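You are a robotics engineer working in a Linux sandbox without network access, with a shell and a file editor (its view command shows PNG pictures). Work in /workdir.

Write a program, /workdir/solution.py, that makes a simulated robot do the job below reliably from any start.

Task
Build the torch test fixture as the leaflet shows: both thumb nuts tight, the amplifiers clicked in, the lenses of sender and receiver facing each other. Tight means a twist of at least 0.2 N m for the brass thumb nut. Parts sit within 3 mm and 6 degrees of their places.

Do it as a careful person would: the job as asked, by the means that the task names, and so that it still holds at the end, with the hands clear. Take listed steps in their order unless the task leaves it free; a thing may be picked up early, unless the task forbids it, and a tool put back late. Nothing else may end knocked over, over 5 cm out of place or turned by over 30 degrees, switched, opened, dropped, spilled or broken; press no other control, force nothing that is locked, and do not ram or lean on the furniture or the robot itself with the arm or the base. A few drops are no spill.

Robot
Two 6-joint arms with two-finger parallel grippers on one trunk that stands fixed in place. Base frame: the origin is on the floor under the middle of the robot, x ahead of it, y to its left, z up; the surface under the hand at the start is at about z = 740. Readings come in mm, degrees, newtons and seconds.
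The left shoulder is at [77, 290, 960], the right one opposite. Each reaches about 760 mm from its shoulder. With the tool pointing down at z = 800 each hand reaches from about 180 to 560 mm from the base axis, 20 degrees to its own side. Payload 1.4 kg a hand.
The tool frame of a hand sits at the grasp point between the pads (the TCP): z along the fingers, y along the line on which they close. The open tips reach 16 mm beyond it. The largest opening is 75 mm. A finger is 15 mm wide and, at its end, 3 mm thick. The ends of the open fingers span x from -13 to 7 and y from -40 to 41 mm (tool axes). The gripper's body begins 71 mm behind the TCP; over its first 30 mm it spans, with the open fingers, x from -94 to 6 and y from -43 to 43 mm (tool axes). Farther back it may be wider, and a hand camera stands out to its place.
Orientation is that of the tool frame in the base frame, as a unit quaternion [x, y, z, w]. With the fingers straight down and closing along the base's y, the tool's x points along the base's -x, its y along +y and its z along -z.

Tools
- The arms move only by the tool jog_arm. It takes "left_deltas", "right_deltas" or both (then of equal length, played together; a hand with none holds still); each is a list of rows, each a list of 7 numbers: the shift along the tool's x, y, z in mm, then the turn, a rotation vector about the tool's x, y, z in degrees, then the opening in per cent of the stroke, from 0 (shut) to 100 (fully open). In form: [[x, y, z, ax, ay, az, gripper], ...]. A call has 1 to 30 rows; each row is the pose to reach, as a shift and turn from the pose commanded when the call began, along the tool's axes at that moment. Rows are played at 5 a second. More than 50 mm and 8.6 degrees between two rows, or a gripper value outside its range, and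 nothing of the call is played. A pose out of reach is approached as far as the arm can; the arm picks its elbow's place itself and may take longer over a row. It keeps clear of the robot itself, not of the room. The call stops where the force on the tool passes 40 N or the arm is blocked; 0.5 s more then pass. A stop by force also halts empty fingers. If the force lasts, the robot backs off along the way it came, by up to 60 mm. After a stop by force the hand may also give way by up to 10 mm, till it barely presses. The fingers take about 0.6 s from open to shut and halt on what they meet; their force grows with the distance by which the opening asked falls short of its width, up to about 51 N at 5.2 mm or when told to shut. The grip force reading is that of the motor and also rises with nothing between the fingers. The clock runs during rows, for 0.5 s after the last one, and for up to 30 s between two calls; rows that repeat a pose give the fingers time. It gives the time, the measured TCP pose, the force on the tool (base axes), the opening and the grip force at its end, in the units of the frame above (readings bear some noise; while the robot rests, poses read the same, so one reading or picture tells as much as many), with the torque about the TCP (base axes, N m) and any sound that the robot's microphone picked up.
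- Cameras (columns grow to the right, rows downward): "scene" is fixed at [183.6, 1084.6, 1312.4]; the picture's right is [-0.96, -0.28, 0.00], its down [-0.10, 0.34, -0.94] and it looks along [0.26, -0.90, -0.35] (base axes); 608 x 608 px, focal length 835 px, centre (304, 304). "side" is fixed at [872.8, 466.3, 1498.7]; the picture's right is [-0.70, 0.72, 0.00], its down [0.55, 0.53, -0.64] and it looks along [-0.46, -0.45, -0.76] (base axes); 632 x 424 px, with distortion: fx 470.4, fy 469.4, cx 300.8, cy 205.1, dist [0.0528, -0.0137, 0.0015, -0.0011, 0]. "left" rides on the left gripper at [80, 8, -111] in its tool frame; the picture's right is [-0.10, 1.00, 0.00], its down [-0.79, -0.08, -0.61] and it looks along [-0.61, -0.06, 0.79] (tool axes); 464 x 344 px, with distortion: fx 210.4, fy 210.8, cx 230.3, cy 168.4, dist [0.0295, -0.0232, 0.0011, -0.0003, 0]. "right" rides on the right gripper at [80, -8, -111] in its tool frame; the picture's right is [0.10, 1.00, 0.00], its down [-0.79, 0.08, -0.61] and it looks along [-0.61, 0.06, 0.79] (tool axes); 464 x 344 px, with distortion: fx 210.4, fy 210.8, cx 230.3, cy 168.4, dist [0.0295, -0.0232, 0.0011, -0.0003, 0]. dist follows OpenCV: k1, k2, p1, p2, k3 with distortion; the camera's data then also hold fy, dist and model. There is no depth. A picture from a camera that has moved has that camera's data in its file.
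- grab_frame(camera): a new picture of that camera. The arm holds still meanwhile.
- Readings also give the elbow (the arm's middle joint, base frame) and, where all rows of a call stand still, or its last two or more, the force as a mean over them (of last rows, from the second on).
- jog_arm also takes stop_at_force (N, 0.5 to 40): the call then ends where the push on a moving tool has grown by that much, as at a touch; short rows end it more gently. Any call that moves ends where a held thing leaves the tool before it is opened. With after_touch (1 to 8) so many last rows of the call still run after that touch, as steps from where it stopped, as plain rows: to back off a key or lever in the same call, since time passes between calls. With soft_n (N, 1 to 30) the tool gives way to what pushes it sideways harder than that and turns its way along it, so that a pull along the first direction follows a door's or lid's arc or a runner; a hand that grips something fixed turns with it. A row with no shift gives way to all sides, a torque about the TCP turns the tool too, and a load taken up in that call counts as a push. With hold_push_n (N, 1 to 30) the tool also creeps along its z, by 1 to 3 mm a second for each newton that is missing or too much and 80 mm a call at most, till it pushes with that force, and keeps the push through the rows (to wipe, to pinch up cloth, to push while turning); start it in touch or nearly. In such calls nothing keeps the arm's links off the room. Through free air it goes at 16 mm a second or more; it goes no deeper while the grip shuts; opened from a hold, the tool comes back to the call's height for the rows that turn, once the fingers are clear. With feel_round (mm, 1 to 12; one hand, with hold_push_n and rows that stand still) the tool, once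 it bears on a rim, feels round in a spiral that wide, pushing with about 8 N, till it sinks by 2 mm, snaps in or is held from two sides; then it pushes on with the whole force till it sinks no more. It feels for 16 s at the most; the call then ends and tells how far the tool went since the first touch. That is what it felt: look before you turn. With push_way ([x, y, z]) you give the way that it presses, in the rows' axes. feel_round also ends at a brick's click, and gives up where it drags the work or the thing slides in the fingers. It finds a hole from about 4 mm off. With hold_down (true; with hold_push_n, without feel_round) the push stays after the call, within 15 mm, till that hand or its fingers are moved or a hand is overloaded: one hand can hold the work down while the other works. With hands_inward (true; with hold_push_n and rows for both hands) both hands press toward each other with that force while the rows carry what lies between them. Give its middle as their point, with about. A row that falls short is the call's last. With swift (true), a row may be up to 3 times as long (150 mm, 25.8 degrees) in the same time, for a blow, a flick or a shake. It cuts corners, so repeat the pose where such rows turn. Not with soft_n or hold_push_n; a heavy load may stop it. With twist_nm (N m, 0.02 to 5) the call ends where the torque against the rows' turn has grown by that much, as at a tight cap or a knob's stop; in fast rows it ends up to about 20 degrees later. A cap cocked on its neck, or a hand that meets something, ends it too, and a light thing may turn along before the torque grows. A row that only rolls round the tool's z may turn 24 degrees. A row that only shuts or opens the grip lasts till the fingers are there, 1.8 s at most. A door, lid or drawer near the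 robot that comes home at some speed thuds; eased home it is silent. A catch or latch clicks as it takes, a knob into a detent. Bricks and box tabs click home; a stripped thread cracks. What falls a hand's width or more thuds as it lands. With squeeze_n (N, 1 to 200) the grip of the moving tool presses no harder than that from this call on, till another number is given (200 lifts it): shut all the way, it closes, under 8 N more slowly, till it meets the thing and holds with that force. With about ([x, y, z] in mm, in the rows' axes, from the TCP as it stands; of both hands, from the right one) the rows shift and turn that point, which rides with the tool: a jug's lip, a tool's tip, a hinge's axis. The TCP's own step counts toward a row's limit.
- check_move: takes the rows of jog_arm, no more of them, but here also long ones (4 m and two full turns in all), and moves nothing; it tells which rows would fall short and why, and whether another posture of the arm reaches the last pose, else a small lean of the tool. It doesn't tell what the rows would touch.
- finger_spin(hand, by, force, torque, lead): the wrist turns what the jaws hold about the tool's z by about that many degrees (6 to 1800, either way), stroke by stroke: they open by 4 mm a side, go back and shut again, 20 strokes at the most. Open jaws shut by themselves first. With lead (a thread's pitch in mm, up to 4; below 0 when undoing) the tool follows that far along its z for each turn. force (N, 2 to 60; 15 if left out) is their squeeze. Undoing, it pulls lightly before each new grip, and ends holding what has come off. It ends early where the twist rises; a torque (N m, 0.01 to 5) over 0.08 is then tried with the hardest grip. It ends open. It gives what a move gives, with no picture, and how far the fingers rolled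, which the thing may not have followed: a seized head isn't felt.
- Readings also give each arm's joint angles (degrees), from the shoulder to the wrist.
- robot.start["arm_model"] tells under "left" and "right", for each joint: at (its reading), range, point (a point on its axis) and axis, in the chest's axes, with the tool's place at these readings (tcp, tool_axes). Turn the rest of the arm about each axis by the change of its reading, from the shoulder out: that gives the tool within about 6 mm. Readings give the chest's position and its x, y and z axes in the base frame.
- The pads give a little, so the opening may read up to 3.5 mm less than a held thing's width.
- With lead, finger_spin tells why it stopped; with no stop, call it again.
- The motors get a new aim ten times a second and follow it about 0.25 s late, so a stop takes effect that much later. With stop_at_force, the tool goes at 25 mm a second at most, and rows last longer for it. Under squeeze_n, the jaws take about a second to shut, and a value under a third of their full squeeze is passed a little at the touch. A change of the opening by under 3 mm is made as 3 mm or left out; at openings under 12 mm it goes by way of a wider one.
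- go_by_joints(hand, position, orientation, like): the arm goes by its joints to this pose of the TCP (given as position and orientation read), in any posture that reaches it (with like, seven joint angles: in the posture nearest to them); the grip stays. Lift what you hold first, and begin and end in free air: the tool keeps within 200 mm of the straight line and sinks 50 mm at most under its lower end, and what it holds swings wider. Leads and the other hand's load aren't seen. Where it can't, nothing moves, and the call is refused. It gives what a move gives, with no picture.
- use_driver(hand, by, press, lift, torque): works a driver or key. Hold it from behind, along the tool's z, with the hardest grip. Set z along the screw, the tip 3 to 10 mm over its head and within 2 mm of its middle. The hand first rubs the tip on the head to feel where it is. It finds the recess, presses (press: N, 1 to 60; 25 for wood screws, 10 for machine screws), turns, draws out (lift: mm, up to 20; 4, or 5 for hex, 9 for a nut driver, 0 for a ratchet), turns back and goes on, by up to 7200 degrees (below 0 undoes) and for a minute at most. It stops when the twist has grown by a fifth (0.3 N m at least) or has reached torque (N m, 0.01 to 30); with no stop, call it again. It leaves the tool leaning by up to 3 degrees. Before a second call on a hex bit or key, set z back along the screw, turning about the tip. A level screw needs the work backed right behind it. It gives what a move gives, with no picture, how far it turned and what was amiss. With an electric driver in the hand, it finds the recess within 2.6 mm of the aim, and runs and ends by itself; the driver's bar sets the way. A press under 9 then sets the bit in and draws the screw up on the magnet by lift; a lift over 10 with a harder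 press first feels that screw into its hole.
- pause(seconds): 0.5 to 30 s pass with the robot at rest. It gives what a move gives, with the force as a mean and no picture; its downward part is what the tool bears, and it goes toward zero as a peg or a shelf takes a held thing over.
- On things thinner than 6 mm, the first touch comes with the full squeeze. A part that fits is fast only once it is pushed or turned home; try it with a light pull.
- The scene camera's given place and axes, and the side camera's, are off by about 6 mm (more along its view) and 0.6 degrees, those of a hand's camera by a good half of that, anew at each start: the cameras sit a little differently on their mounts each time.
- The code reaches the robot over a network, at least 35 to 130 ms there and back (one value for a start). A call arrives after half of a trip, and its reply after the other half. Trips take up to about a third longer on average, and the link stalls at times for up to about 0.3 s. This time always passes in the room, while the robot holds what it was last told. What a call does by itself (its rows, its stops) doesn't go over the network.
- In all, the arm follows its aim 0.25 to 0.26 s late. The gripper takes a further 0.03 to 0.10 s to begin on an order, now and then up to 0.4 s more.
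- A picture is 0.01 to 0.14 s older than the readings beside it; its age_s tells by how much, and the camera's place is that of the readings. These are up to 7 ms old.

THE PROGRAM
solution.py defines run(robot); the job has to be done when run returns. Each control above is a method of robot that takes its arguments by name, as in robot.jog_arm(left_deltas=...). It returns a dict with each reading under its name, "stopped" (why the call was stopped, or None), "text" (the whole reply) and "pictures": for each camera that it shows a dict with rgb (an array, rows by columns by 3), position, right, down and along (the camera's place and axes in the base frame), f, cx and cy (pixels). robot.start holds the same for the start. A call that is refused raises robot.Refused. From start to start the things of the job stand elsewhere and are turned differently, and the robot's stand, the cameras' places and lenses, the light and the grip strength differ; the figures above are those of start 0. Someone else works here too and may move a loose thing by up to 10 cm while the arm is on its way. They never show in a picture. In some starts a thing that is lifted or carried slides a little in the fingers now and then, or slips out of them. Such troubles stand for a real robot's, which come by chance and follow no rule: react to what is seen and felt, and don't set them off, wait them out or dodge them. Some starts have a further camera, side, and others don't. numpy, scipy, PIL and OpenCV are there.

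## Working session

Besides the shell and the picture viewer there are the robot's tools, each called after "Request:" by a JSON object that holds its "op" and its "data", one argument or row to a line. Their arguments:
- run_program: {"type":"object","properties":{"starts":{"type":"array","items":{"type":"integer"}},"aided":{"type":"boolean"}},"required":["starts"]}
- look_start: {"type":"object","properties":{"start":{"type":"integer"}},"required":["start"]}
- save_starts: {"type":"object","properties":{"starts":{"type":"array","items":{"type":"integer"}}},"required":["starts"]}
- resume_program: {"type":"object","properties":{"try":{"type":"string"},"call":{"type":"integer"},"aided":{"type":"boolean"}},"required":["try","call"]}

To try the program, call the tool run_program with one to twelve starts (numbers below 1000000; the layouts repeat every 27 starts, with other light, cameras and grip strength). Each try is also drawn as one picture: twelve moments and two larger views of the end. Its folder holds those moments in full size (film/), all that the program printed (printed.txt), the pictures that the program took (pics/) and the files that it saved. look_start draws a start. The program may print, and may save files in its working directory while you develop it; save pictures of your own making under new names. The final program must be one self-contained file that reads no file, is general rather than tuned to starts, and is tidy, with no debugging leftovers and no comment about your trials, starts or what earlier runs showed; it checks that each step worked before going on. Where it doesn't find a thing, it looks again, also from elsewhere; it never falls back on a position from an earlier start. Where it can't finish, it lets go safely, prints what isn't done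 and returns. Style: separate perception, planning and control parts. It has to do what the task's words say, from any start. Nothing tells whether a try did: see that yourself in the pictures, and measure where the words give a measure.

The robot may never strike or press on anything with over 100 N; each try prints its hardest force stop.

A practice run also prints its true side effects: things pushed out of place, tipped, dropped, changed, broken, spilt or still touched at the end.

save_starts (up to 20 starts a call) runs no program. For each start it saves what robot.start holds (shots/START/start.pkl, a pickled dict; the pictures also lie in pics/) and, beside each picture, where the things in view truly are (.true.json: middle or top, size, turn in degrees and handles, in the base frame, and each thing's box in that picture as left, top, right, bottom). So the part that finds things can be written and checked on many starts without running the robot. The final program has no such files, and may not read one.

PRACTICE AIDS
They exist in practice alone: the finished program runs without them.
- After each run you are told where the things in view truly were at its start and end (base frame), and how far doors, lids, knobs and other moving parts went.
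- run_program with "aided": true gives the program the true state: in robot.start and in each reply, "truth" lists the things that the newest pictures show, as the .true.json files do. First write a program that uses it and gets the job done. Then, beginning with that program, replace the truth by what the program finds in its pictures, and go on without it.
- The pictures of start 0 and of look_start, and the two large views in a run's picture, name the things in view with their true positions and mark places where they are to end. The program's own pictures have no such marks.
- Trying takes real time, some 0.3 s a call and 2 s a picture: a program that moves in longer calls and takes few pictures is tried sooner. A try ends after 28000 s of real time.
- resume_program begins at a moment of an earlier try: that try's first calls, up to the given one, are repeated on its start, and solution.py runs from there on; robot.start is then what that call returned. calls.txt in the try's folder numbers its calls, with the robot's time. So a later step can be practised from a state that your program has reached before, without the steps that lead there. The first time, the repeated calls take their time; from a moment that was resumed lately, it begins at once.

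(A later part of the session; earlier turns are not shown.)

```bash
cd /workdir && cat src/e_find.py src/f_eyes.py
```

```text
# ----------------------------------------------------------------------------
# Perception: finding parts, the leaflet and the cloths
# ----------------------------------------------------------------------------
TINTS = dict(red=(7, 9, 0.42), orange=(21, 11, 0.38), brass=(42, 12, 0.33), yellow=(58, 14, 0.2),
             green=(114, 32, 0.14), blue=(222, 18, 0.22))  # hue, its spread, least saturation
PALLORS = dict(glass=(45, 0.06), steel=(91, 0.06), white=(121, 0.25))  # window in pixels, least brightness over the mat
FLOORS = [MATERIAL[name] for name in ("table", "mat", "base", "cradle", "room")]
CLEAR_LEAD = 10.0
BENCH_AREA = np.array([(-250.0, -420.0), (230.0, 410.0)])


def ramp(values, zero, one):
    return np.clip((values - zero) / (one - zero), -1, 1)


def backdrop_of(view, scene):
    """The material that the known things put at each pixel."""
    pixels = np.mgrid[0:view.height:2, 0:view.width:2][::-1] + 0.5
    index = scene.cast(view.eye, view.rays(pixels.reshape(2, -1).T))[1].reshape(pixels.shape[1:])
    return np.kron(np.where(index < 0, MATERIAL["room"], scene.material[index]), np.ones((2, 2), int))[
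           :view.height, :view.width]


def excess(values, mask, window, unit_size):
    """By how much values exceed their median nearby, within a mask."""
    if not mask.any():
        return values * 0
    level = (values - np.median(values[mask])) / unit_size + 128
    return (level - cv2.medianBlur(np.where(mask, np.clip(level, 0, 255), 128).astype(np.uint8), window)) * unit_size


def likeness(view, backdrop, material):
    """How much each pixel looks like a material, from -1 to 1; 0 where the view cannot tell."""
    image = cv2.GaussianBlur(view.image, (0, 0), 0.6) + 1
    hue, saturation, value = cv2.split(cv2.cvtColor(image, cv2.COLOR_RGB2HSV))
    if material in TINTS:
        middle, spread, least = TINTS[material]
        like = np.minimum(ramp(np.abs((hue - middle + 180) % 360 - 180), spread, 0.6 * spread),
                          ramp(saturation, least, 1.25 * least))
    elif material == "plate":
        like = ramp(value, 90, 75)
    else:
        mat, table = (cv2.erode(np.uint8(backdrop == MATERIAL[name]) * view.free, np.ones((3, 3))) > 0
                      for name in ("mat", "table"))
        blueness = cv2.GaussianBlur(np.log(image[..., 2] / image[..., 0]), (0, 0), 1.0)
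        window, least = PALLORS[material]
        like = (mat * ramp(excess(np.log(value), mat, window, 0.005), least, least + 0.08)
                + table * ramp(excess(blueness, table, 121, 0.002), 0.022, 0.045)) * (saturation < 0.25) * (value > 90)
        like = np.maximum(like, -0.3) if material == "steel" else like
    alike = [MATERIAL[name] for name in (material, "paper") + ("cloth",) * (material in ("red", "blue"))]
    mute = np.isin(backdrop, alike) | (like < 0) & ~np.isin(backdrop, FLOORS) | (view.free == 0)
    return np.where(mute, 0, like).astype(np.float32)


def sharpest(views, point, count):
    """The views that show a point largest."""
    showing = [view for view in views if view.shows(view.project(point), 6) and view.depth(point) > 40]
    return sorted(showing, key=lambda view: np.linalg.norm(point - view.eye) / view.focal[0])[:count]


def ground_near(scene, centre, reach):
    """A function that gives the height of the known things under points within reach of a centre."""
    firm = scene[~np.isin(scene.material, [MATERIAL[name] for name in ("room", "paper", "cloth")])]
    steps = np.arange(-reach, reach + 2, 2.0)
    rays = unit(np.stack(np.meshgrid(steps, steps, [-1e5], indexing="ij"), -1).reshape(-1, 3))
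    heights = TABLE_TOP + np.maximum(1e5 + firm.cast(np.r_[centre[:2], TABLE_TOP + 1e5], rays)[0] * rays[:, 2], 0)

    def height(points):
        cells = np.clip(np.round((points[..., :2] - centre[:2] + reach) / 2), 0, len(steps) - 1).astype(int)
        return heights[cells[..., 0] * len(steps) + cells[..., 1]]
    return height


def dropped(kind, poses, height):
    """The poses raised or lowered until the part touches what is under it."""
    points = apply(poses, kind.shape.skin(5) * 0.97)
    rise = np.max(height(points) - points[..., 2], -1) + 0.03 * np.max(poses[:, None, 2, 3] - points[..., 2], -1)
    return shifted(poses, np.outer(rise, EZ))


def label_contrast(views, place):
    """How much darker an amplifier's upper line of print is than the lower one, summed over the views."""
    total = 0.0
    for view in views:
        sight = unit(apply(inverse(place), view.eye))
        band = np.mgrid[7:8, -15:15.1:1.5, 2:7.1:1].reshape(3, -1).T * (np.sign(sight[0]), 1, 1)
        pixels = view.project(apply(place, np.array([band, band * (1, 1, -1)])))
        if abs(sight[0]) > 0.4 and view.shows(pixels).all():
            upper, lower = view.sample(pixels).mean((1, 2))
            total += np.clip(np.log(lower / upper), -0.1, 0.1)
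    return total


def best_look_alike(kind, views, place, others):
    """The fit of the likeliest of the poses that are easily mistaken for one, and its lead over the next."""
    def merit(fit):
        return fit.merit + (200 * label_contrast(views, fit.pose) if kind is AMPLIFIER else 0)

    places = place @ kind.look_alikes
    if len(places) > 4:
        places = sorted(places, key=lambda p: -align(views, kind.shape, p, doubt_of(0.5, 1), others, [1.5]).merit)[:3]
    fits = sorted((align(views, kind.shape, p, doubt_of(2, 5), others, (4, 2.5, 1.5)) for p in places), key=merit)
    return fits[-1], merit(fits[-1]) - merit(fits[-2]) if len(fits) > 1 else np.inf


@dataclass
class Sighting:
    """A fit, the views it rests on, how convincing it is, and its lead over poses that look alike."""
    fit: Fit
    views: list
    belief: float
    lead: float


class Finder:
    """Searches views for a kind of part among the things that are known."""

    def __init__(self, views, scene, kind):
        self.views, self.scene, self.kind = views, scene, kind
        self.materials = [kind.colour] + ["steel"] * (kind is GAUGE)
        self.maps = {}
        for view in views:
            backdrop = backdrop_of(view, scene)
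            self.maps.update({(view, name): likeness(view, backdrop, name) for name in self.materials})

    def support(self, views, material, points):
        """How well the views agree that there is a material at each point."""
        votes = np.array([view.sample(pixels, self.maps[view, material]) * view.shows(pixels) * (view.depth(points) > 40)
                          for view, pixels in ((view, view.project(points)) for view in views)])
        return votes.sum(0) / (np.abs(votes).sum(0) + 0.7)

    def proposals(self, area, count):
        """The likeliest places in an area, from patches of the part's colour that stand out from their surroundings."""
        levels = [749.0, 757.0, 768.0, 782.0, 800.0] + [830.0] * (self.kind is GAUGE)
        grid = np.stack(np.meshgrid(np.arange(*area[:, 0], 4.0), np.arange(*area[:, 1], 4.0), levels, indexing="ij"), -1)
        support = self.support(self.views, self.kind.colour, grid)
        size = np.median(self.kind.shape.half[self.kind.shape.material == MATERIAL[self.kind.colour]][0]) / 4
        merit = cv2.GaussianBlur(support, (0, 0), 0.45 * size)
        merit -= 0.6 * cv2.morphologyEx(merit + 1, cv2.MORPH_OPEN, np.ones((int(4 * size) + 7,) * 2))
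        points = []
        while len(points) < count and merit.max() > -0.25:
            points.append(grid[np.unravel_index(np.argmax(merit), merit.shape)])
            merit[np.linalg.norm((grid - points[-1])[..., :2], axis=-1) < 0.6 * self.kind.radius + 8] = -np.inf
        return points

    def colour_score(self, views, poses):
        """How well each pose puts the part's surface on its colour, and the air round it off that colour."""
        scores = []
        for material in self.materials:
            solids = self.kind.shape[self.kind.shape.material == MATERIAL[material]]
            inside, outside = (self.support(views, material, apply(poses, solids.grown(by).skin())) for by in (-1.5, 5))
            scores.append(inside.mean(1) - 0.3 * np.maximum(outside, 0).mean(1))
        return np.average(scores, 0, [1, 0.5][:len(scores)])

    def belief(self, views, fit):
        """How convincing a fit is by its colours and edges; 1 is good, and the pale parts are allowed for."""
        return self.colour_score(views, fit.pose[None])[0] + fit.share + 0.25 * (self.kind in (POST, GAUGE))

    def rough_poses(self, views, point):
        """For each way that the part can rest, the pose near a point that best matches the colours."""
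        kind, random = self.kind, np.random.default_rng(0)
        height = ground_near(self.scene, point, 1.6 * kind.radius + 16)
        found = []
        for rest in kind.rests[:1] if len(kind.look_alikes) > 4 else kind.rests:
            best = np.zeros((1, 5))
            for count, scatter in ((420, (*[2 + 0.2 * kind.radius] * 2, 9, 9, 200)), (200, (2.5, 2.5, 6, 6, 10)),
                                   (200, (1.3, 1.3, 4, 4, 5))):
                draws = best[np.arange(count) % len(best)] + scatter * random.normal(size=(count, 5))
                draws[::2, 2:4] = 0
                rotations = turn(draws[:, 2:] * (1, 1, 0)) @ about(2, draws[:, 4]) @ rest
                poses = dropped(kind, pose(point + draws[:, :3] * (1, 1, 0) - rotations @ kind.patch, rotations), height)
                scores = self.colour_score(views, poses) - 0.00017 * kind.radius * np.linalg.norm(draws[:, 2:4], axis=1)
                best = draws[np.argsort(-scores)[:10]]
            found.append((scores.max(), poses[np.argmax(scores)]))
        top = max(score for score, _ in found)
        return [place for score, place in found if score > max(top - 0.25, 0)]

    def examine(self, point):
        """The best sighting of the part near a point; None if there is nothing like it."""
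        views = sharpest(self.views, point, 6)
        fits = [align(views, self.kind.shape, place, doubt_of(3, 120 / self.kind.radius), self.scene, (6, 4, 2.5, 1.5))
                for place in (self.rough_poses(views, point) if views else [])]
        if not fits:
            return None
        fit, lead = best_look_alike(self.kind, views, max(fits, key=lambda f: f.merit).pose, self.scene)
        return Sighting(fit, views, self.belief(views, fit), lead)

    def search(self, area, count=4):
        """Sightings of the part in an area, the most convincing first."""
        sightings = []
        for point in self.proposals(area, count):
            sightings += filter(None, [self.examine(point)])
            if sightings and sightings[-1].belief > 1.3:
                break
        return sorted(sightings, key=lambda sighting: -sighting.belief)


def find_cloths(views):
    """Low blocks for the large coloured patches beyond the mat's ends."""
    xs, ys = np.arange(-245, 300, 10.0), np.arange(-595, 600, 10.0)
    grid = np.stack(np.meshgrid(xs, ys, [TABLE_TOP + 10], indexing="ij"), -1)[:, :, 0]
    votes = np.zeros(grid.shape[:2])
    for view in views:
        pixels = view.project(grid)
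        colour = view.sample(pixels)
        votes += np.where(colour.min(2) < 0.72 * colour.max(2), 1, -1) * view.shows(pixels) * (view.depth(grid) > 40)
    patches = cv2.morphologyEx(cv2.medianBlur(np.uint8(votes > 0), 5), cv2.MORPH_OPEN, np.ones((5, 5)))
    ends = np.diff(np.pad(patches[1::3].astype(int), ((0, 0), (1, 1))))
    return [box(xs[3 * row + 1], (ys[first] + ys[last - 1]) / 2, 30, ys[last - 1] - ys[first], TABLE_TOP, 772, "cloth")
            for (row, first), (_, last) in zip(np.argwhere(ends > 0), np.argwhere(ends < 0)) if last > first + 1]


def leaflet_pose(x, yaw):
    return pose((x, 0, TABLE_TOP), about(2, yaw) @ about(1, LEAFLET_LEAN))


def find_leaflet(views):
    """The leaflet behind the mat, as the leaning plane on which the views show the same print."""
    def agreement(place, step):
        across = np.arange(-400, 401, step)
        grid = apply(place, np.stack(np.meshgrid([0], across, np.arange(15, 200, step)), -1).reshape(-1, 3))
        details = []
        for view, grey in zip(views, greys):
            pixels = view.project(grid).reshape(len(across), -1, 2)
            facing = unit(view.eye - grid) @ place[:3, 0] < -0.3
            shown = np.uint8(view.shows(pixels) & (facing & (view.depth(grid) > 60)).reshape(len(across), -1))
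            patch = view.sample(pixels, grey)
            detail = np.clip(cv2.GaussianBlur(patch, (0, 0), 0.8) - cv2.GaussianBlur(patch, (0, 0), 2.5), -0.08, 0.08)
            details.append(detail * cv2.erode(shown, np.ones((5, 5))))
        columns = np.sum(np.sum(details, 0) ** 2 - np.sum(np.square(details), 0), 1) * step ** 2
        return across, columns

    greys = [cv2.GaussianBlur(np.log(view.image.mean(2) + 5), (0, 0), 1.2) for view in views]
    best = np.array([180.0, 0.0])
    for step, xs, yaws in ((8.0, range(-80, 81, 8), range(-20, 21, 4)), (4.0, range(-9, 10, 3), range(-3, 4))):
        best = max(best + list(itertools.product(xs, yaws)), key=lambda c: agreement(leaflet_pose(*c), step)[1].sum())
    across, columns = agreement(leaflet_pose(*best), 4.0)
    printed = np.convolve(np.minimum(columns, 0.3 * np.percentile(columns, 85)), np.ones(int(LEAFLET_WIDTH / 4) - 10), "same")
    middle = np.mean(across[printed > 0.97 * printed.max()])
    return box(4, middle, 12, LEAFLET_WIDTH + 20, 0, LEAFLET_HEIGHT, "paper").at(leaflet_pose(*best))
# ----------------------------------------------------------------------------
# Perception: the bench, the cameras and the parts in their pictures
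# ----------------------------------------------------------------------------
@dataclass(eq=False)
class Part:
    """One part: where it was last seen, the views that show it there, and its seat once it is built in."""
    kind: Kind
    pose: np.ndarray
    views: list = field(default_factory=list)
    seat: Seat = None
    lost: bool = False

    @property
    def position(self):
        return self.pose[:3, 3]


class Bench:
    """All that is known to stand on the table. The base lies loose on the mat, so it has a pose of its own."""

    def __init__(self):
        self.base, self.parts, self.obstacles = pose(), [], []

    def landmarks(self):
        return MAT + BASE.at(self.base)

    def surroundings(self, *without):
        return union([TABLE, WALL, CRADLES, STUDS.at(self.base)] + self.obstacles
                     + [part.kind.shape.at(part.pose) for part in self.parts if not part.lost and part not in without])

    def shape(self, *without):
        return self.landmarks() + self.surroundings(*without)

    def occupant(self, seat):
        return next((part for part in self.parts if seat and part.seat is seat), None)

    def goal(self, seat):
        """Where a seat is now, given how its host has come to sit."""
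        goal, host = self.base @ seat.pose, self.occupant(seat.host)
        return shifted(goal, (host.position - apply(self.base, seat.host.centre)) * (1, 1, 0)) if host else goal

    def move_base(self, base):
        for part in self.parts:
            if part.seat:
                part.pose = base @ inverse(self.base) @ part.pose
        self.base = base


class Eyes:
    """Takes pictures, finds from the fixture in them where each camera stands, and fits the parts to them."""

    def __init__(self, robot, bench, arms):
        self.robot, self.bench, self.arms = robot, bench, {arm.hand: arm for arm in arms}
        self.balances, self.fixed = {}, {}

    def find_fixture(self):
        """The fixture's pose in the base frame, from the cameras of the room; None if they do not show it."""
        views = {camera: View(self.robot.grab_frame(camera=camera)["pictures"][camera])
                 for camera in sorted(set(self.robot.start["pictures"]) - set(self.arms))}
        for view in views.values():
            fits = []
            for x, y in itertools.product(range(360, 670, 50), range(-140, 170, 50)):
                view.pose = shifted(view.given, (-x, -y, 0))
                fits.append(locate_camera(view, MAT + BASE, TABLE, doubt_of((22, 22, 8), (0.5, 0.5, 0.7))))
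            best = max(fits, key=lambda fit: fit.share)
            if best.share > 0.3:
                fixture = pose(apply(view.given @ inverse(best.pose), EZ * BASE_TOP) * (1, 1, 0))
                self.fixed = {camera: (inverse(fixture) @ v.given, doubt_of(12, 0.7)) for camera, v in views.items()}
                return fixture
        return None

    def hide_arms(self, view):
        for arm in self.arms.values():
            centres = apply(arm.tool, gripper_balls(arm.hand, arm.opening))
            for piece in range(3 if view.camera == arm.hand else 4):
                view.free[silhouette(view, centres[PIECES == piece], RADII[PIECES == piece], 1.2) > 100] = 0
            if view.camera != arm.hand:
                joints = apply(arm.calibration.stand, chain(arm.q)[0])
                for k in range(4):
                    view.free[silhouette(view, joints[k:k + 2], np.array([48.0, 48.0]), 0) > 100] = 0

    def grab(self, camera):
        """A new picture, placed where its camera is believed to stand."""
        view = View(self.robot.grab_frame(camera=camera)["pictures"][camera], self.balances.get(camera, np.ones(3)))
        arm, view.camera = self.arms.get(camera), camera
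        if arm:
            view.posture = arm.q, arm.heading
            view.pose = arm.calibration.camera(*view.posture)
        else:
            view.pose, view.doubt = self.fixed[camera]
        self.hide_arms(view)
        return view

    def locate(self, view, calibration=None, doubt=None):
        """Corrects a view's pose by the landmarks in it, and returns their fit."""
        if calibration:
            view.pose = calibration.camera(*view.posture)
            view.doubt = calibration.doubt(*view.posture) + (0 if doubt is None else doubt)
        fit = locate_camera(view, self.bench.landmarks(), self.bench.surroundings(), view.doubt)
        view.located = fit.share > 0.3 and fit.seen > 25
        if view.located:
            view.pose, view.doubt = fit.pose, np.linalg.inv(np.linalg.inv(view.doubt) + fit.information)
        return fit

    def look(self, camera):
        view = self.grab(camera)
        if camera in self.arms:
            calibration = self.arms[camera].calibration
            fit = self.locate(view, calibration)
            if view.located:
                calibration.learn(*view.posture, fit)
        return view

    def look_round(self, arm=None):
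        return [self.look(camera) for camera in [arm.hand for arm in [arm] if arm] + list(self.fixed)]

    def balance(self, views):
        """Evens out a camera's colour cast by the grey of the mat."""
        gains = [mat_balance(view, self.bench.shape()) for view in views]
        gains = [gain for gain in gains if gain is not None]
        self.balances[views[0].camera] = np.median(gains, 0) if gains else np.ones(3)
        for view in views:
            view.set_balance(self.balances[views[0].camera])

    def calibrate_room_cameras(self):
        views = self.look_round()
        for view in views:
            self.locate(view)
            self.fixed[view.camera] = view.pose, view.doubt
            self.balance([view])
            if not view.located:
                del self.fixed[view.camera]
        return [view for view in views if view.located]

    def calibrate(self, arm, views):
        """Learns an arm's errors from its first views; as one view may mislead, the clearest each get to go first."""
        def learn(order, guide=None):
            calibration, merit = copy.deepcopy(arm.calibration), 0.0
            for view in order:
                fit = self.locate(view, guide or calibration, doubt_of(1.5, 0.3))
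                if view.located:
                    calibration.learn(*view.posture, fit)
                    merit += fit.merit
            return merit, calibration

        views = sorted(views, key=lambda view: -self.locate(view, arm.calibration).merit)
        guide = max((learn(views[k:] + views[:k]) for k in range(3)), key=lambda result: result[0])[1]
        calibration = learn(views, guide)[1]
        mount = find_mount(arm.hand, views, calibration.first_mount, arm.opening)
        if mount is None or sum(view.located for view in views) < 0.6 * len(views):
            return False
        arm.calibration, calibration.camera_in_tool = calibration, mount
        self.balance(views)
        return True

    def track_base(self, views):
        """Follows the base where the cameras of the room show that it has slid."""
        views = [view.taken_as_exact() for view in views if view.camera in self.fixed]
        bench, others = self.bench, MAT + self.bench.surroundings()
        if not views:
            return
        fit = align(views, BASE, bench.base, doubt_of((3, 3, 0.01), (0.01, 0.01, 1.5)), others, (3, 2, 1.2))
        if fit.share < 0.3 and fit.expected > 80:
            doubt = doubt_of((40, 40, 0.01), (0.01, 0.01, 6))
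            fit = max([fit] + [align(views, BASE, bench.base, doubt, others, (4, 2, 1.2), start)
                               for start in search(views[0], BASE, bench.base, doubt, others, 60)], key=lambda f: f.merit)
        slide = twist_between(bench.base, fit.pose)
        if fit.share > 0.3 and slide @ fit.information @ slide > 25 and np.abs(slide * (1, 1, 0, 0, 0, 2.4)).max() > 0.8:
            bench.move_base(fit.pose)

    def sight(self, part, views, doubt):
        """A sighting of a part in new views, near where it is believed to be."""
        others, old = self.bench.shape(part), sharpest(part.views, part.position, 3)
        fit = align(views, part.kind.shape, part.pose, doubt, others)
        belief = Finder(views, others, part.kind).belief(views, fit)
        best, lead = best_look_alike(part.kind, views + old, fit.pose, others)
        if lead > CLEAR_LEAD and part.kind.offset(fit.pose, best.pose)[1] > 45:
            return Sighting(best, views + old, max(belief, Finder(views, others, part.kind).belief(views, best)), lead)
        lead = lead if part.kind.offset(fit.pose, best.pose)[1] < 45 else 0
        return Sighting(align(views + old, part.kind.shape, fit.pose, doubt, others, (2.5, 1.5)), views + old, belief, lead)

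    def sight_held(self, arm, views):
        """How the held part sits in the hand, by the hand's view (the first) and others; None if they do not show it."""
        part, others = arm.held, self.bench.shape(arm.held)
        tool = views[0].pose @ inverse(arm.calibration.camera_in_tool)
        views = [views[0].taken_as_exact()] + views[1:]
        grip, axes = tool @ pose(PAD_CENTRE), tool[:3, :3]
        shape = part.kind.shape.at(inverse(pose(PAD_CENTRE)) @ arm.in_hand)
        fit = align(views, shape, grip, doubt_of((1.5, 0.5, 1.5), (0.7, 4, 0.7), axes), others)
        slid = doubt_of((4, 0.6, 4), (1, 12, 1), axes)
        starts = search(views[0], shape, grip, slid, others, 25)
        other = max((align(views, shape, grip, slid, others, (4, 2.5, 1.5), start) for start in starts),
                    key=lambda f: f.merit)
        fit = other if other.merit > fit.merit + 6 + 0.1 * abs(fit.merit) else fit
        if fit.share < (0.08 if part.kind is POST else 0.2):
            return None
        return inverse(tool) @ fit.pose @ inverse(pose(PAD_CENTRE)) @ arm.in_hand
```

```bash
cd /workdir && cat src/g_plan.py src/h_control.py src/i_job.py
```

```text
# ----------------------------------------------------------------------------
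# Planning: grasps, regrasps and ways through the air
# ----------------------------------------------------------------------------
FINGER_ROOM, HOVER, MOVE_COST = 12.0, 30.0, 1.5
LOWEST_BALLS = [0, 3, 40, 43, 80, 84, 85, 89, 98]


def ball_gaps(hand, tools, openings, scene):
    """The room between the scene and each ball of the gripper, at each pose."""
    return scene.distance(apply(tools, gripper_balls(hand, openings)), 64.0) - RADII


def posture_costs(arm, tools):
    """How awkward each tool pose is for an arm: inf where it is out of reach."""
    q = arm.calibration.rough_joints(tools)
    room = np.minimum(joint_room(q), joint_room(arm.calibration.rough_joints(shifted(tools, HOVER * EZ))) + 2)
    tilt = np.degrees(np.arccos(np.clip(-tools[..., 2, 2], -1, 1)))
    cost = 0.5 * (tilt / 45) ** 2 + 0.6 * np.clip(1 - room / 16, 0, 1) ** 2 + 0.1 * (q[..., 5] / 100) ** 2
    return np.where(room > 2.5, cost, np.inf)


@dataclass(eq=False)
class Spot:
    """A pose of a part, with the cost of holding it there by each hand, symmetry and grasp."""
    pose: np.ndarray
    tools: np.ndarray
    costs: np.ndarray
    checked: bool = False

    def tool(self, hand, grasp):
        return self.tools[np.argmin(self.costs[hand, :, grasp]), grasp]


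class GraspPlanner:
    """Finds the cheapest chain of grasps that takes a part to a goal, by way of rests on the mat if need be."""

    def __init__(self, arms, kind, scene, grasps, widths, penalties):
        self.arms, self.kind, self.scene = arms, kind, scene
        self.grasps, self.openings, self.penalties = grasps, np.minimum(widths + FINGER_ROOM, 74), penalties
        self.floor = scene[np.isin(scene.material, (MATERIAL["table"], MATERIAL["mat"]))]
        self.things = scene[~np.isin(scene.material, (MATERIAL["table"], MATERIAL["mat"]))]

    def spot(self, place, floor=TABLE_TOP):
        """Rates all grasps at a pose by reach and by their height over a level floor."""
        tools = place @ self.kind.symmetries[:, None] @ self.grasps
        costs = np.full((len(self.arms),) + tools.shape[:2], np.inf)
        symmetry, grasp = np.nonzero(tools[..., 2, 2] < -0.42)
        balls = apply(tools[symmetry, grasp], gripper_balls("left", self.openings)[:, LOWEST_BALLS][grasp])
        clear = np.all(balls[..., 2] - RADII[LOWEST_BALLS] - floor > np.where(FINGERS[LOWEST_BALLS], 0, 3), 1)
        symmetry, grasp = symmetry[clear], grasp[clear]
        for cost, arm in zip(costs, self.arms):
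            cost[symmetry, grasp] = posture_costs(arm, tools[symmetry, grasp]) + self.penalties[grasp] / 2
        return Spot(place, tools, costs)

    def check(self, spot):
        """Adds what the things round a spot cost to its grasps."""
        for cost, arm in zip(spot.costs, self.arms):
            symmetry, grasp = np.nonzero(np.isfinite(cost))
            tools, openings = spot.tools[symmetry, grasp], self.openings[grasp]
            floor = ball_gaps(arm.hand, tools, openings, self.floor) - np.where(FINGERS, 0, 4)
            things = ball_gaps(arm.hand, tools, openings, self.things) - np.where(FINGERS, 0.5, 4)
            floor, things = floor.min(1, initial=50), things.min(1, initial=50)
            cost[symmetry, grasp] += np.where(np.minimum(floor, things) > 0, 0.3 * np.exp(-np.abs(floor) / 1.5)
                                              + 1.2 * np.exp(-np.abs(things) / 3), np.inf)
        spot.checked = True

    def rests(self):
        """Spots on clear stretches of the mat, for each way up and each heading of the part."""
        points = np.mgrid[-170:51:20, -260:261:20, MAT_TOP + 12:MAT_TOP + 13].reshape(3, -1).T
        room, spots = self.things.distance(points, 90.0), []
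        merit = np.where(room > np.linalg.norm(self.kind.skin[:, :2], axis=1).max() + 14, room, -np.inf)
        between = np.mean([arm.calibration.stand[:3, 3] for arm in self.arms], 0) + 340 * EX
        merit = merit - 0.15 * np.linalg.norm((points - between)[:, :2], axis=1)
        for _ in range(4):
            point = points[np.argmax(merit)]
            if not np.isfinite(merit.max()):
                break
            merit[np.linalg.norm(points - point, axis=1) < 85] = -np.inf
            for rest in self.kind.rests:
                upright = abs(rest[2, 2]) > 0.9
                height = MAT_TOP - self.kind.shape.at(pose(rotation=rest)).lowest()
                for yaw in [0] if upright and self.kind.is_round else range(0, 360, 20):
                    spot = self.spot(pose((*point[:2], height), about(2, yaw) @ rest), MAT_TOP)
                    spot.costs += 0.4 * (self.kind.is_round and not upright)
                    spots.append(spot)
        return spots

    def chain(self, first_costs, start, spots):
        """The cheapest way on to spots[0], as (cost, [(hand, grasp, spot)]), given the cost of each first grasp."""
        while True:
            costs = np.array([spot.costs.min(1).ravel() for spot in spots])
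            to_go, following = costs[0] + MOVE_COST, np.zeros(costs.shape[1], int)
            for _ in range(3):
                via = costs + (costs + to_go).min(1)[:, None] + MOVE_COST
                following, to_go = np.where(via.min(0) < to_go, via.argmin(0), following), np.minimum(to_go, via.min(0))
            here = first_costs if start is None else start.costs.min(1).ravel()
            total, moves = np.min(here + to_go), []
            if not np.isfinite(total):
                return total, []
            while not moves or moves[-1][2] is not spots[0]:
                held = np.argmin(here + to_go)
                moves.append((*divmod(held, len(self.grasps)), spots[following[held]]))
                here = costs[following[held]]
            unchecked = {spot for spot in [start] + [move[2] for move in moves] if spot and not spot.checked}
            if not unchecked:
                return total, moves
            for spot in unchecked:
                self.check(spot)

    def route(self, goal, start=None, first_costs=None):
        spots = [self.spot(goal)]
        cost, moves = self.chain(first_costs, start, spots)
        if cost > 2 * MOVE_COST + 1:
            cost, moves = self.chain(first_costs, start, spots + self.rests())
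        return cost, moves


def plan_pick(arms, bench, part, goal):
    """The cost of getting a part to its goal, with the arm, grasp, tool pose and grip width to begin with."""
    kind = part.kind
    planner = GraspPlanner(arms, kind, bench.shape(part), kind.grasps, kind.widths, kind.penalties)
    start = planner.spot(part.pose)
    cost, moves = planner.route(goal, start)
    if not moves:
        return cost, None
    hand, grasp, _ = moves[0]
    return cost, (arms[hand], start.tool(hand, grasp), kind.widths[grasp], moves)


def eased(start, end, step):
    """Postures from start to end, one a row, that speed up and slow down smoothly; step is the top speed in mm."""
    tools = tool_at(np.linspace(start, end, 5))
    twists = twist_between(tools[:-1], tools[1:])
    length = max(np.linalg.norm(twists[:, :3], axis=1).sum(), 5.5 * np.linalg.norm(twists[:, 3:], axis=1).sum())
    count = int(length / step) + 2
    speed = np.minimum(np.minimum(np.arange(count) + 0.5, count - np.arange(count) - 0.7), 1.5)
    return start + np.outer(np.cumsum(speed) / speed.sum(), end - start)


def way_room(arm, postures, scene):
    """The least room between the scene and the gripper, with what it holds, at each posture."""
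    tools = arm.calibration.tool(postures, 0)
    room = ball_gaps(arm.hand, tools, np.full(len(tools), arm.opening), scene).min(1)
    if arm.held:
        room = np.minimum(room, scene.distance(apply(tools @ arm.in_hand, arm.held.kind.skin)).min(1))
    return room


def plan_way(arm, goal, scene):
    """Corner postures for a way to a goal posture that keeps clear of the scene, or the clearest one there is."""
    ends, best = np.array([arm.q, goal]), (-np.inf, None)
    end_room = np.minimum(way_room(arm, ends, scene), 16) - 1
    for rise, pull in ((0, 0), (20, 0), (45, 0), (75, 0), (110, 0), (110, 60), (160, 40), (200, 110)):
        tools = tool_at(ends)
        tops = np.maximum(tools[:, 2, 3], tools[:, 2, 3].min() + rise) if rise else tools[:, 2, 3]
        tools = shifted(tools, np.outer(tops - tools[:, 2, 3], EZ) - pull * unit(tools[:, :3, 3] * (1, 1, 0)))
        corners = np.array([ends[0], *np.clip(joints_for(tools), JOINT_LOW + 2, JOINT_HIGH - 2), goal])
        postures = np.concatenate([eased(a, b, 9.0) for a, b in zip(corners, corners[1:])])
        points = tool_at(postures)[:, None, :3, 3] - tool_at(ends)[:, :3, 3]
        wanted = np.minimum(18, (end_room + 0.35 * np.linalg.norm(points[..., :2], axis=2)).min(1))
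        spare = np.min(way_room(arm, postures, scene) - wanted)
        if spare > best[0]:
            best = spare, corners[1:]
        if spare > 0:
            break
    return best[1]


def plan_view(arm, point, distance, scene, earlier=(), avoid=None):
    """The cost and posture of a clear look at a point, unlike the earlier directions of view; None if there is none."""
    bearing = point - arm.calibration.stand[:3, 3]
    yaw, tilt, stretch = np.mgrid[-105:106:15, -40:51:10, 1:1.5:0.2].reshape(3, -1)
    rotations = about(2, np.degrees(np.arctan2(bearing[1], bearing[0])) + yaw) @ about(1, -tilt) @ DOWN
    mount = arm.calibration.camera_in_tool
    sights = rotations @ mount[:3, :3] @ unit((0, -0.38, 1))
    tools = pose(point - sights * distance * stretch[:, None] - rotations @ mount[:3, 3], rotations)
    postures, eyes = arm.calibration.rough_joints(tools), apply(tools, mount[None, :3, 3])[:, 0]
    lines = point + (eyes - point)[:, None] * np.linspace(0.25, 1, 12)[:, None]
    good = np.flatnonzero((joint_room(postures) > 6) & (scene.distance(lines).min(1) > 8))
    good = good[way_room(arm, postures[good], avoid or scene) > 15] if len(good) else good
    if not len(good):
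        return np.inf, None
    costs = 3 * (stretch - 1) + ((angle_between(sights, -EZ) - 35) / 35) ** 2 + np.abs(postures - arm.q).max(1) / 300
    for sight in earlier:
        costs += 1.5 * np.exp(-(angle_between(sights, sight) / 30) ** 2)
    best = good[np.argmin(costs[good])]
    return costs[best], postures[best]
# ----------------------------------------------------------------------------
# Control: moving a soft arm with sticky joints
# ----------------------------------------------------------------------------
ALL_JOINTS, LIGHT_JOINTS, WRIST_JOINTS = np.ones(6, bool), np.array([0, 1, 0, 1, 1, 1], bool), np.arange(6) > 2
SHOULDER = np.arange(6) == 1
ROW_TIME, JOINT_LAG = 0.2, np.array([0.04, 0.04, 0.04, 0.25, 0.25, 0.25])
SHAKE = np.array([1.9, 1.9, -1.7, -1.7, 1.45, 1.45, -1.25, -1.25, 1.1, 1.1, 0])


class Stopped(Exception):
    """A move was cut short by the robot."""


class Arm:
    """One arm: its readings, its motors' aim, and what its gripper holds."""

    def __init__(self, robot, hand, fixture):
        self.robot, self.hand = robot, hand
        self.q, self.heading = read_joints(hand, robot.start), np.zeros(6)
        self.aim, self.grip, self.held, self.in_hand = None, 75.0, None, None
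        mount = inverse(shifted(tool_at(self.q), foot(hand))) @ View(robot.start["pictures"][hand]).given
        self.calibration = Calibration(inverse(fixture) @ pose(foot(hand)), mount)
        self.read(robot.start)

    @property
    def tool(self):
        return self.calibration.tool(self.q, self.heading)

    def read(self, reply):
        q = read_joints(self.hand, reply)
        self.heading = np.where(np.abs(q - self.q) > 0.25, np.sign(q - self.q), self.heading)
        self.q, self.opening, self.reply = q, reply[self.hand + "_opening"], reply
        if self.held:
            self.held.pose = self.tool @ self.in_hand

    def take_aim(self):
        """Sets the motors' aim to a known posture, where the arm stands."""
        tool = shifted(tool_at(self.q), foot(self.hand))
        self.aim = self.q.copy()
        self.read(self.robot.go_by_joints(
            hand=self.hand, position=tool[:3, 3].tolist(), like=self.reply[self.hand + "_joint angles"],
            orientation=Rotation.from_matrix(tool[:3, :3]).as_quat().tolist()))

    def play(self, aims, grip=None, **options):
        """Plays one aim a row, with more rows where a step would be too long."""
        if self.aim is None:
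            self.take_aim()
        aims = np.clip(np.r_[[self.aim], aims], JOINT_LOW - 0.5, JOINT_HIGH + 0.5)
        tools = tool_at(aims)
        steps = twist_between(tools[:-1], tools[1:])
        cuts = 1 + np.maximum(np.linalg.norm(steps[:, :3], axis=1) // 47, np.linalg.norm(steps[:, 3:], axis=1) // 8.2)
        grips = np.repeat(np.broadcast_to(self.grip if grip is None else grip, len(steps)), cuts.astype(int))
        aims = np.concatenate([np.linspace(a, b, int(n) + 1)[1:] for a, b, n in zip(aims, aims[1:], cuts)])
        for chunk in np.array_split(np.arange(len(aims)), (len(aims) + 29) // 30):
            moves = inverse(tool_at(self.aim)) @ tool_at(aims[chunk])
            rows = np.c_[moves[:, :3, 3], turn_vector(moves[:, :3, :3]), np.clip(grips[chunk] / 0.75, 0, 100)]
            reply = self.robot.jog_arm(**{self.hand + "_deltas": rows.tolist()}, **options)
            self.aim, self.grip = aims[chunk[-1]], grips[chunk[-1]]
            self.read(reply)
            if reply["stopped"]:
                self.aim = None
                raise Stopped(reply["stopped"])

    def leading(self, way):
        """The aims that make the joints follow a way from where they stand, in spite of their friction."""
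        steps = np.diff(np.r_[[self.q], way], axis=0)
        return way + np.clip(steps / 0.01, -1, 1) * drag(way) + steps * JOINT_LAG / ROW_TIME

    def glide(self, corners, speed=32.0, grip=None):
        """Moves through corner postures; speed is in mm a row."""
        corners = np.r_[[self.q], corners]
        way = np.concatenate([eased(a, b, speed) for a, b in zip(corners, corners[1:]) if np.abs(b - a).max() > 0.01]
                             or [corners[-1:]])
        aims = self.leading(way)
        self.play(np.r_[aims, aims[-1:], way[-1:]], grip)

    def posture_for(self, target, point=np.zeros(3), free=ALL_JOINTS, weights=(1, 1, 1, 1, 1, 1), start=None):
        """The posture that brings the tool, above all a point of it, to a target by some of the joints."""
        q, weights = (self.q if start is None else start).copy(), np.array(weights, float)
        for _ in range(4):
            heading = np.where(np.abs(q - self.q) > 0.25, np.sign(q - self.q), self.heading)
            now = self.calibration.tool(q, heading) @ pose(point)
            slopes = self.calibration.jacobian(q, now[:3, 3])[:, free] * weights[:, None]
            q[free] += np.linalg.lstsq(slopes, twist_between(now, target @ pose(point)) * weights, rcond=None)[0]
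        return q

    def error(self, target, point=np.zeros(3)):
        return twist_between(self.tool @ pose(point), target @ pose(point))

    def trim(self, target, point=np.zeros(3), tolerance=0.6, tries=3):
        """Brings a point of the tool over its target by shaking the wrist's joints into place."""
        for _ in range(tries):
            if np.linalg.norm(self.error(target, point)[:2]) < tolerance:
                break
            q = self.posture_for(target, point, WRIST_JOINTS, (1, 1, 0.02, 0.05, 0.05, 0.3))
            self.play(q + np.outer(SHAKE, drag(q) * WRIST_JOINTS * np.where(q > self.q, 1, -1)))

    def set_grip(self, opening, **options):
        self.play([self.q, self.q], opening, **options)

    def bearing(self, q, force, point):
        """What to add to the aim at a posture for a point of the tool to press down with a force."""
        slopes = self.calibration.jacobian(q, apply(self.calibration.tool(q, 0), point))
        return -force * np.degrees(slopes[2]) / 1000 / STIFFNESS

    def line(self, shift, point, step, free=LIGHT_JOINTS):
        """Postures that carry a point of the tool along a straight line."""
        start, way = self.tool, [self.q]
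        for share in np.linspace(0, 1, int(np.linalg.norm(shift) / step) + 2)[1:]:
            way.append(self.posture_for(shifted(start, share * shift), point, free, (1, 1, 1, .15, .15, .3), way[-1]))
        return np.array(way[1:])

    def work_down(self, way, force, point, sway):
        """Follows a way while pressing down and circling the wrist, which eases a part into its fit."""
        rows = np.arange(len(way))
        circle = np.c_[np.zeros((len(way), 3)), np.cos(rows * np.pi / 2), np.sin(rows * np.pi / 2),
                       0.7 * np.cos(rows * np.pi / 3)] * np.reshape(sway, (-1, 1))
        base = way + np.outer(np.minimum((rows + 1) / 2, 1) * force, self.bearing(way[-1], 1, point)) + drag(way) * SHOULDER
        self.play(np.r_[base + circle, base[-1:]])

    def relax(self):
        self.play([self.q])
# ----------------------------------------------------------------------------
# The job
# ----------------------------------------------------------------------------
SURVEY = ((-30, 50), (-150, 110), (-130, 270), (40, 250), (70, 90), (-90, 180))


class Workplace:
    def __init__(self, robot):
        self.bench = Bench()
        self.eyes = Eyes(robot, self.bench)
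        self.fixture = self.eyes.find_fixture()
        self.bench.obstacles.append(box(65, 0, 200, 880, 700, 855, "room").at(inverse(self.fixture)))
        self.arms = [Arm(robot, hand, self.fixture) for hand in HANDS]
        self.eyes.arms = {arm.hand: arm for arm in self.arms}
        for camera in set(robot.start["pictures"]) - set(HANDS):
            self.eyes.fixed[camera] = (inverse(self.fixture) @ View(robot.start["pictures"][camera]).given,
                                       doubt_of(12, 0.7))

    def other(self, arm):
        return self.arms[arm is self.arms[0]]

    def travel(self, arm, posture, scene=None):
        arm.glide(plan_way(arm, posture, self.bench.shape(arm.held) if scene is None else scene))

    def park(self, arm, scene=None):
        posture = np.array([HANDS[arm.hand] * 72, -12, 100, 78, 0, 0], float)
        if np.abs(arm.q - posture).max() > 5:
            self.travel(arm, posture, scene)

    def survey(self):
        unknown = self.bench.shape() + box(0, 0, 700, 1100, 740, 845, "room") + box(270, 0, 300, 600, 740, 1000, "room")
        views = []
        for arm in self.arms:
            self.park(self.other(arm), unknown)
            own = []
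            for x, y in SURVEY:
                point = np.array([x, y * HANDS[arm.hand], MAT_TOP + 15])
                sights = [unit(point - view.eye) for view in own]
                posture = plan_view(arm, point, 250, self.bench.shape(), sights, avoid=unknown)[1]
                if posture is not None:
                    self.travel(arm, posture, unknown)
                    own.append(self.eyes.look(arm.hand))
            mount = find_mount(arm.hand, own, arm.calibration.first_mount, arm.opening)
            if mount is not None:
                arm.calibration.camera_in_tool = mount
            views += own
        return views
```

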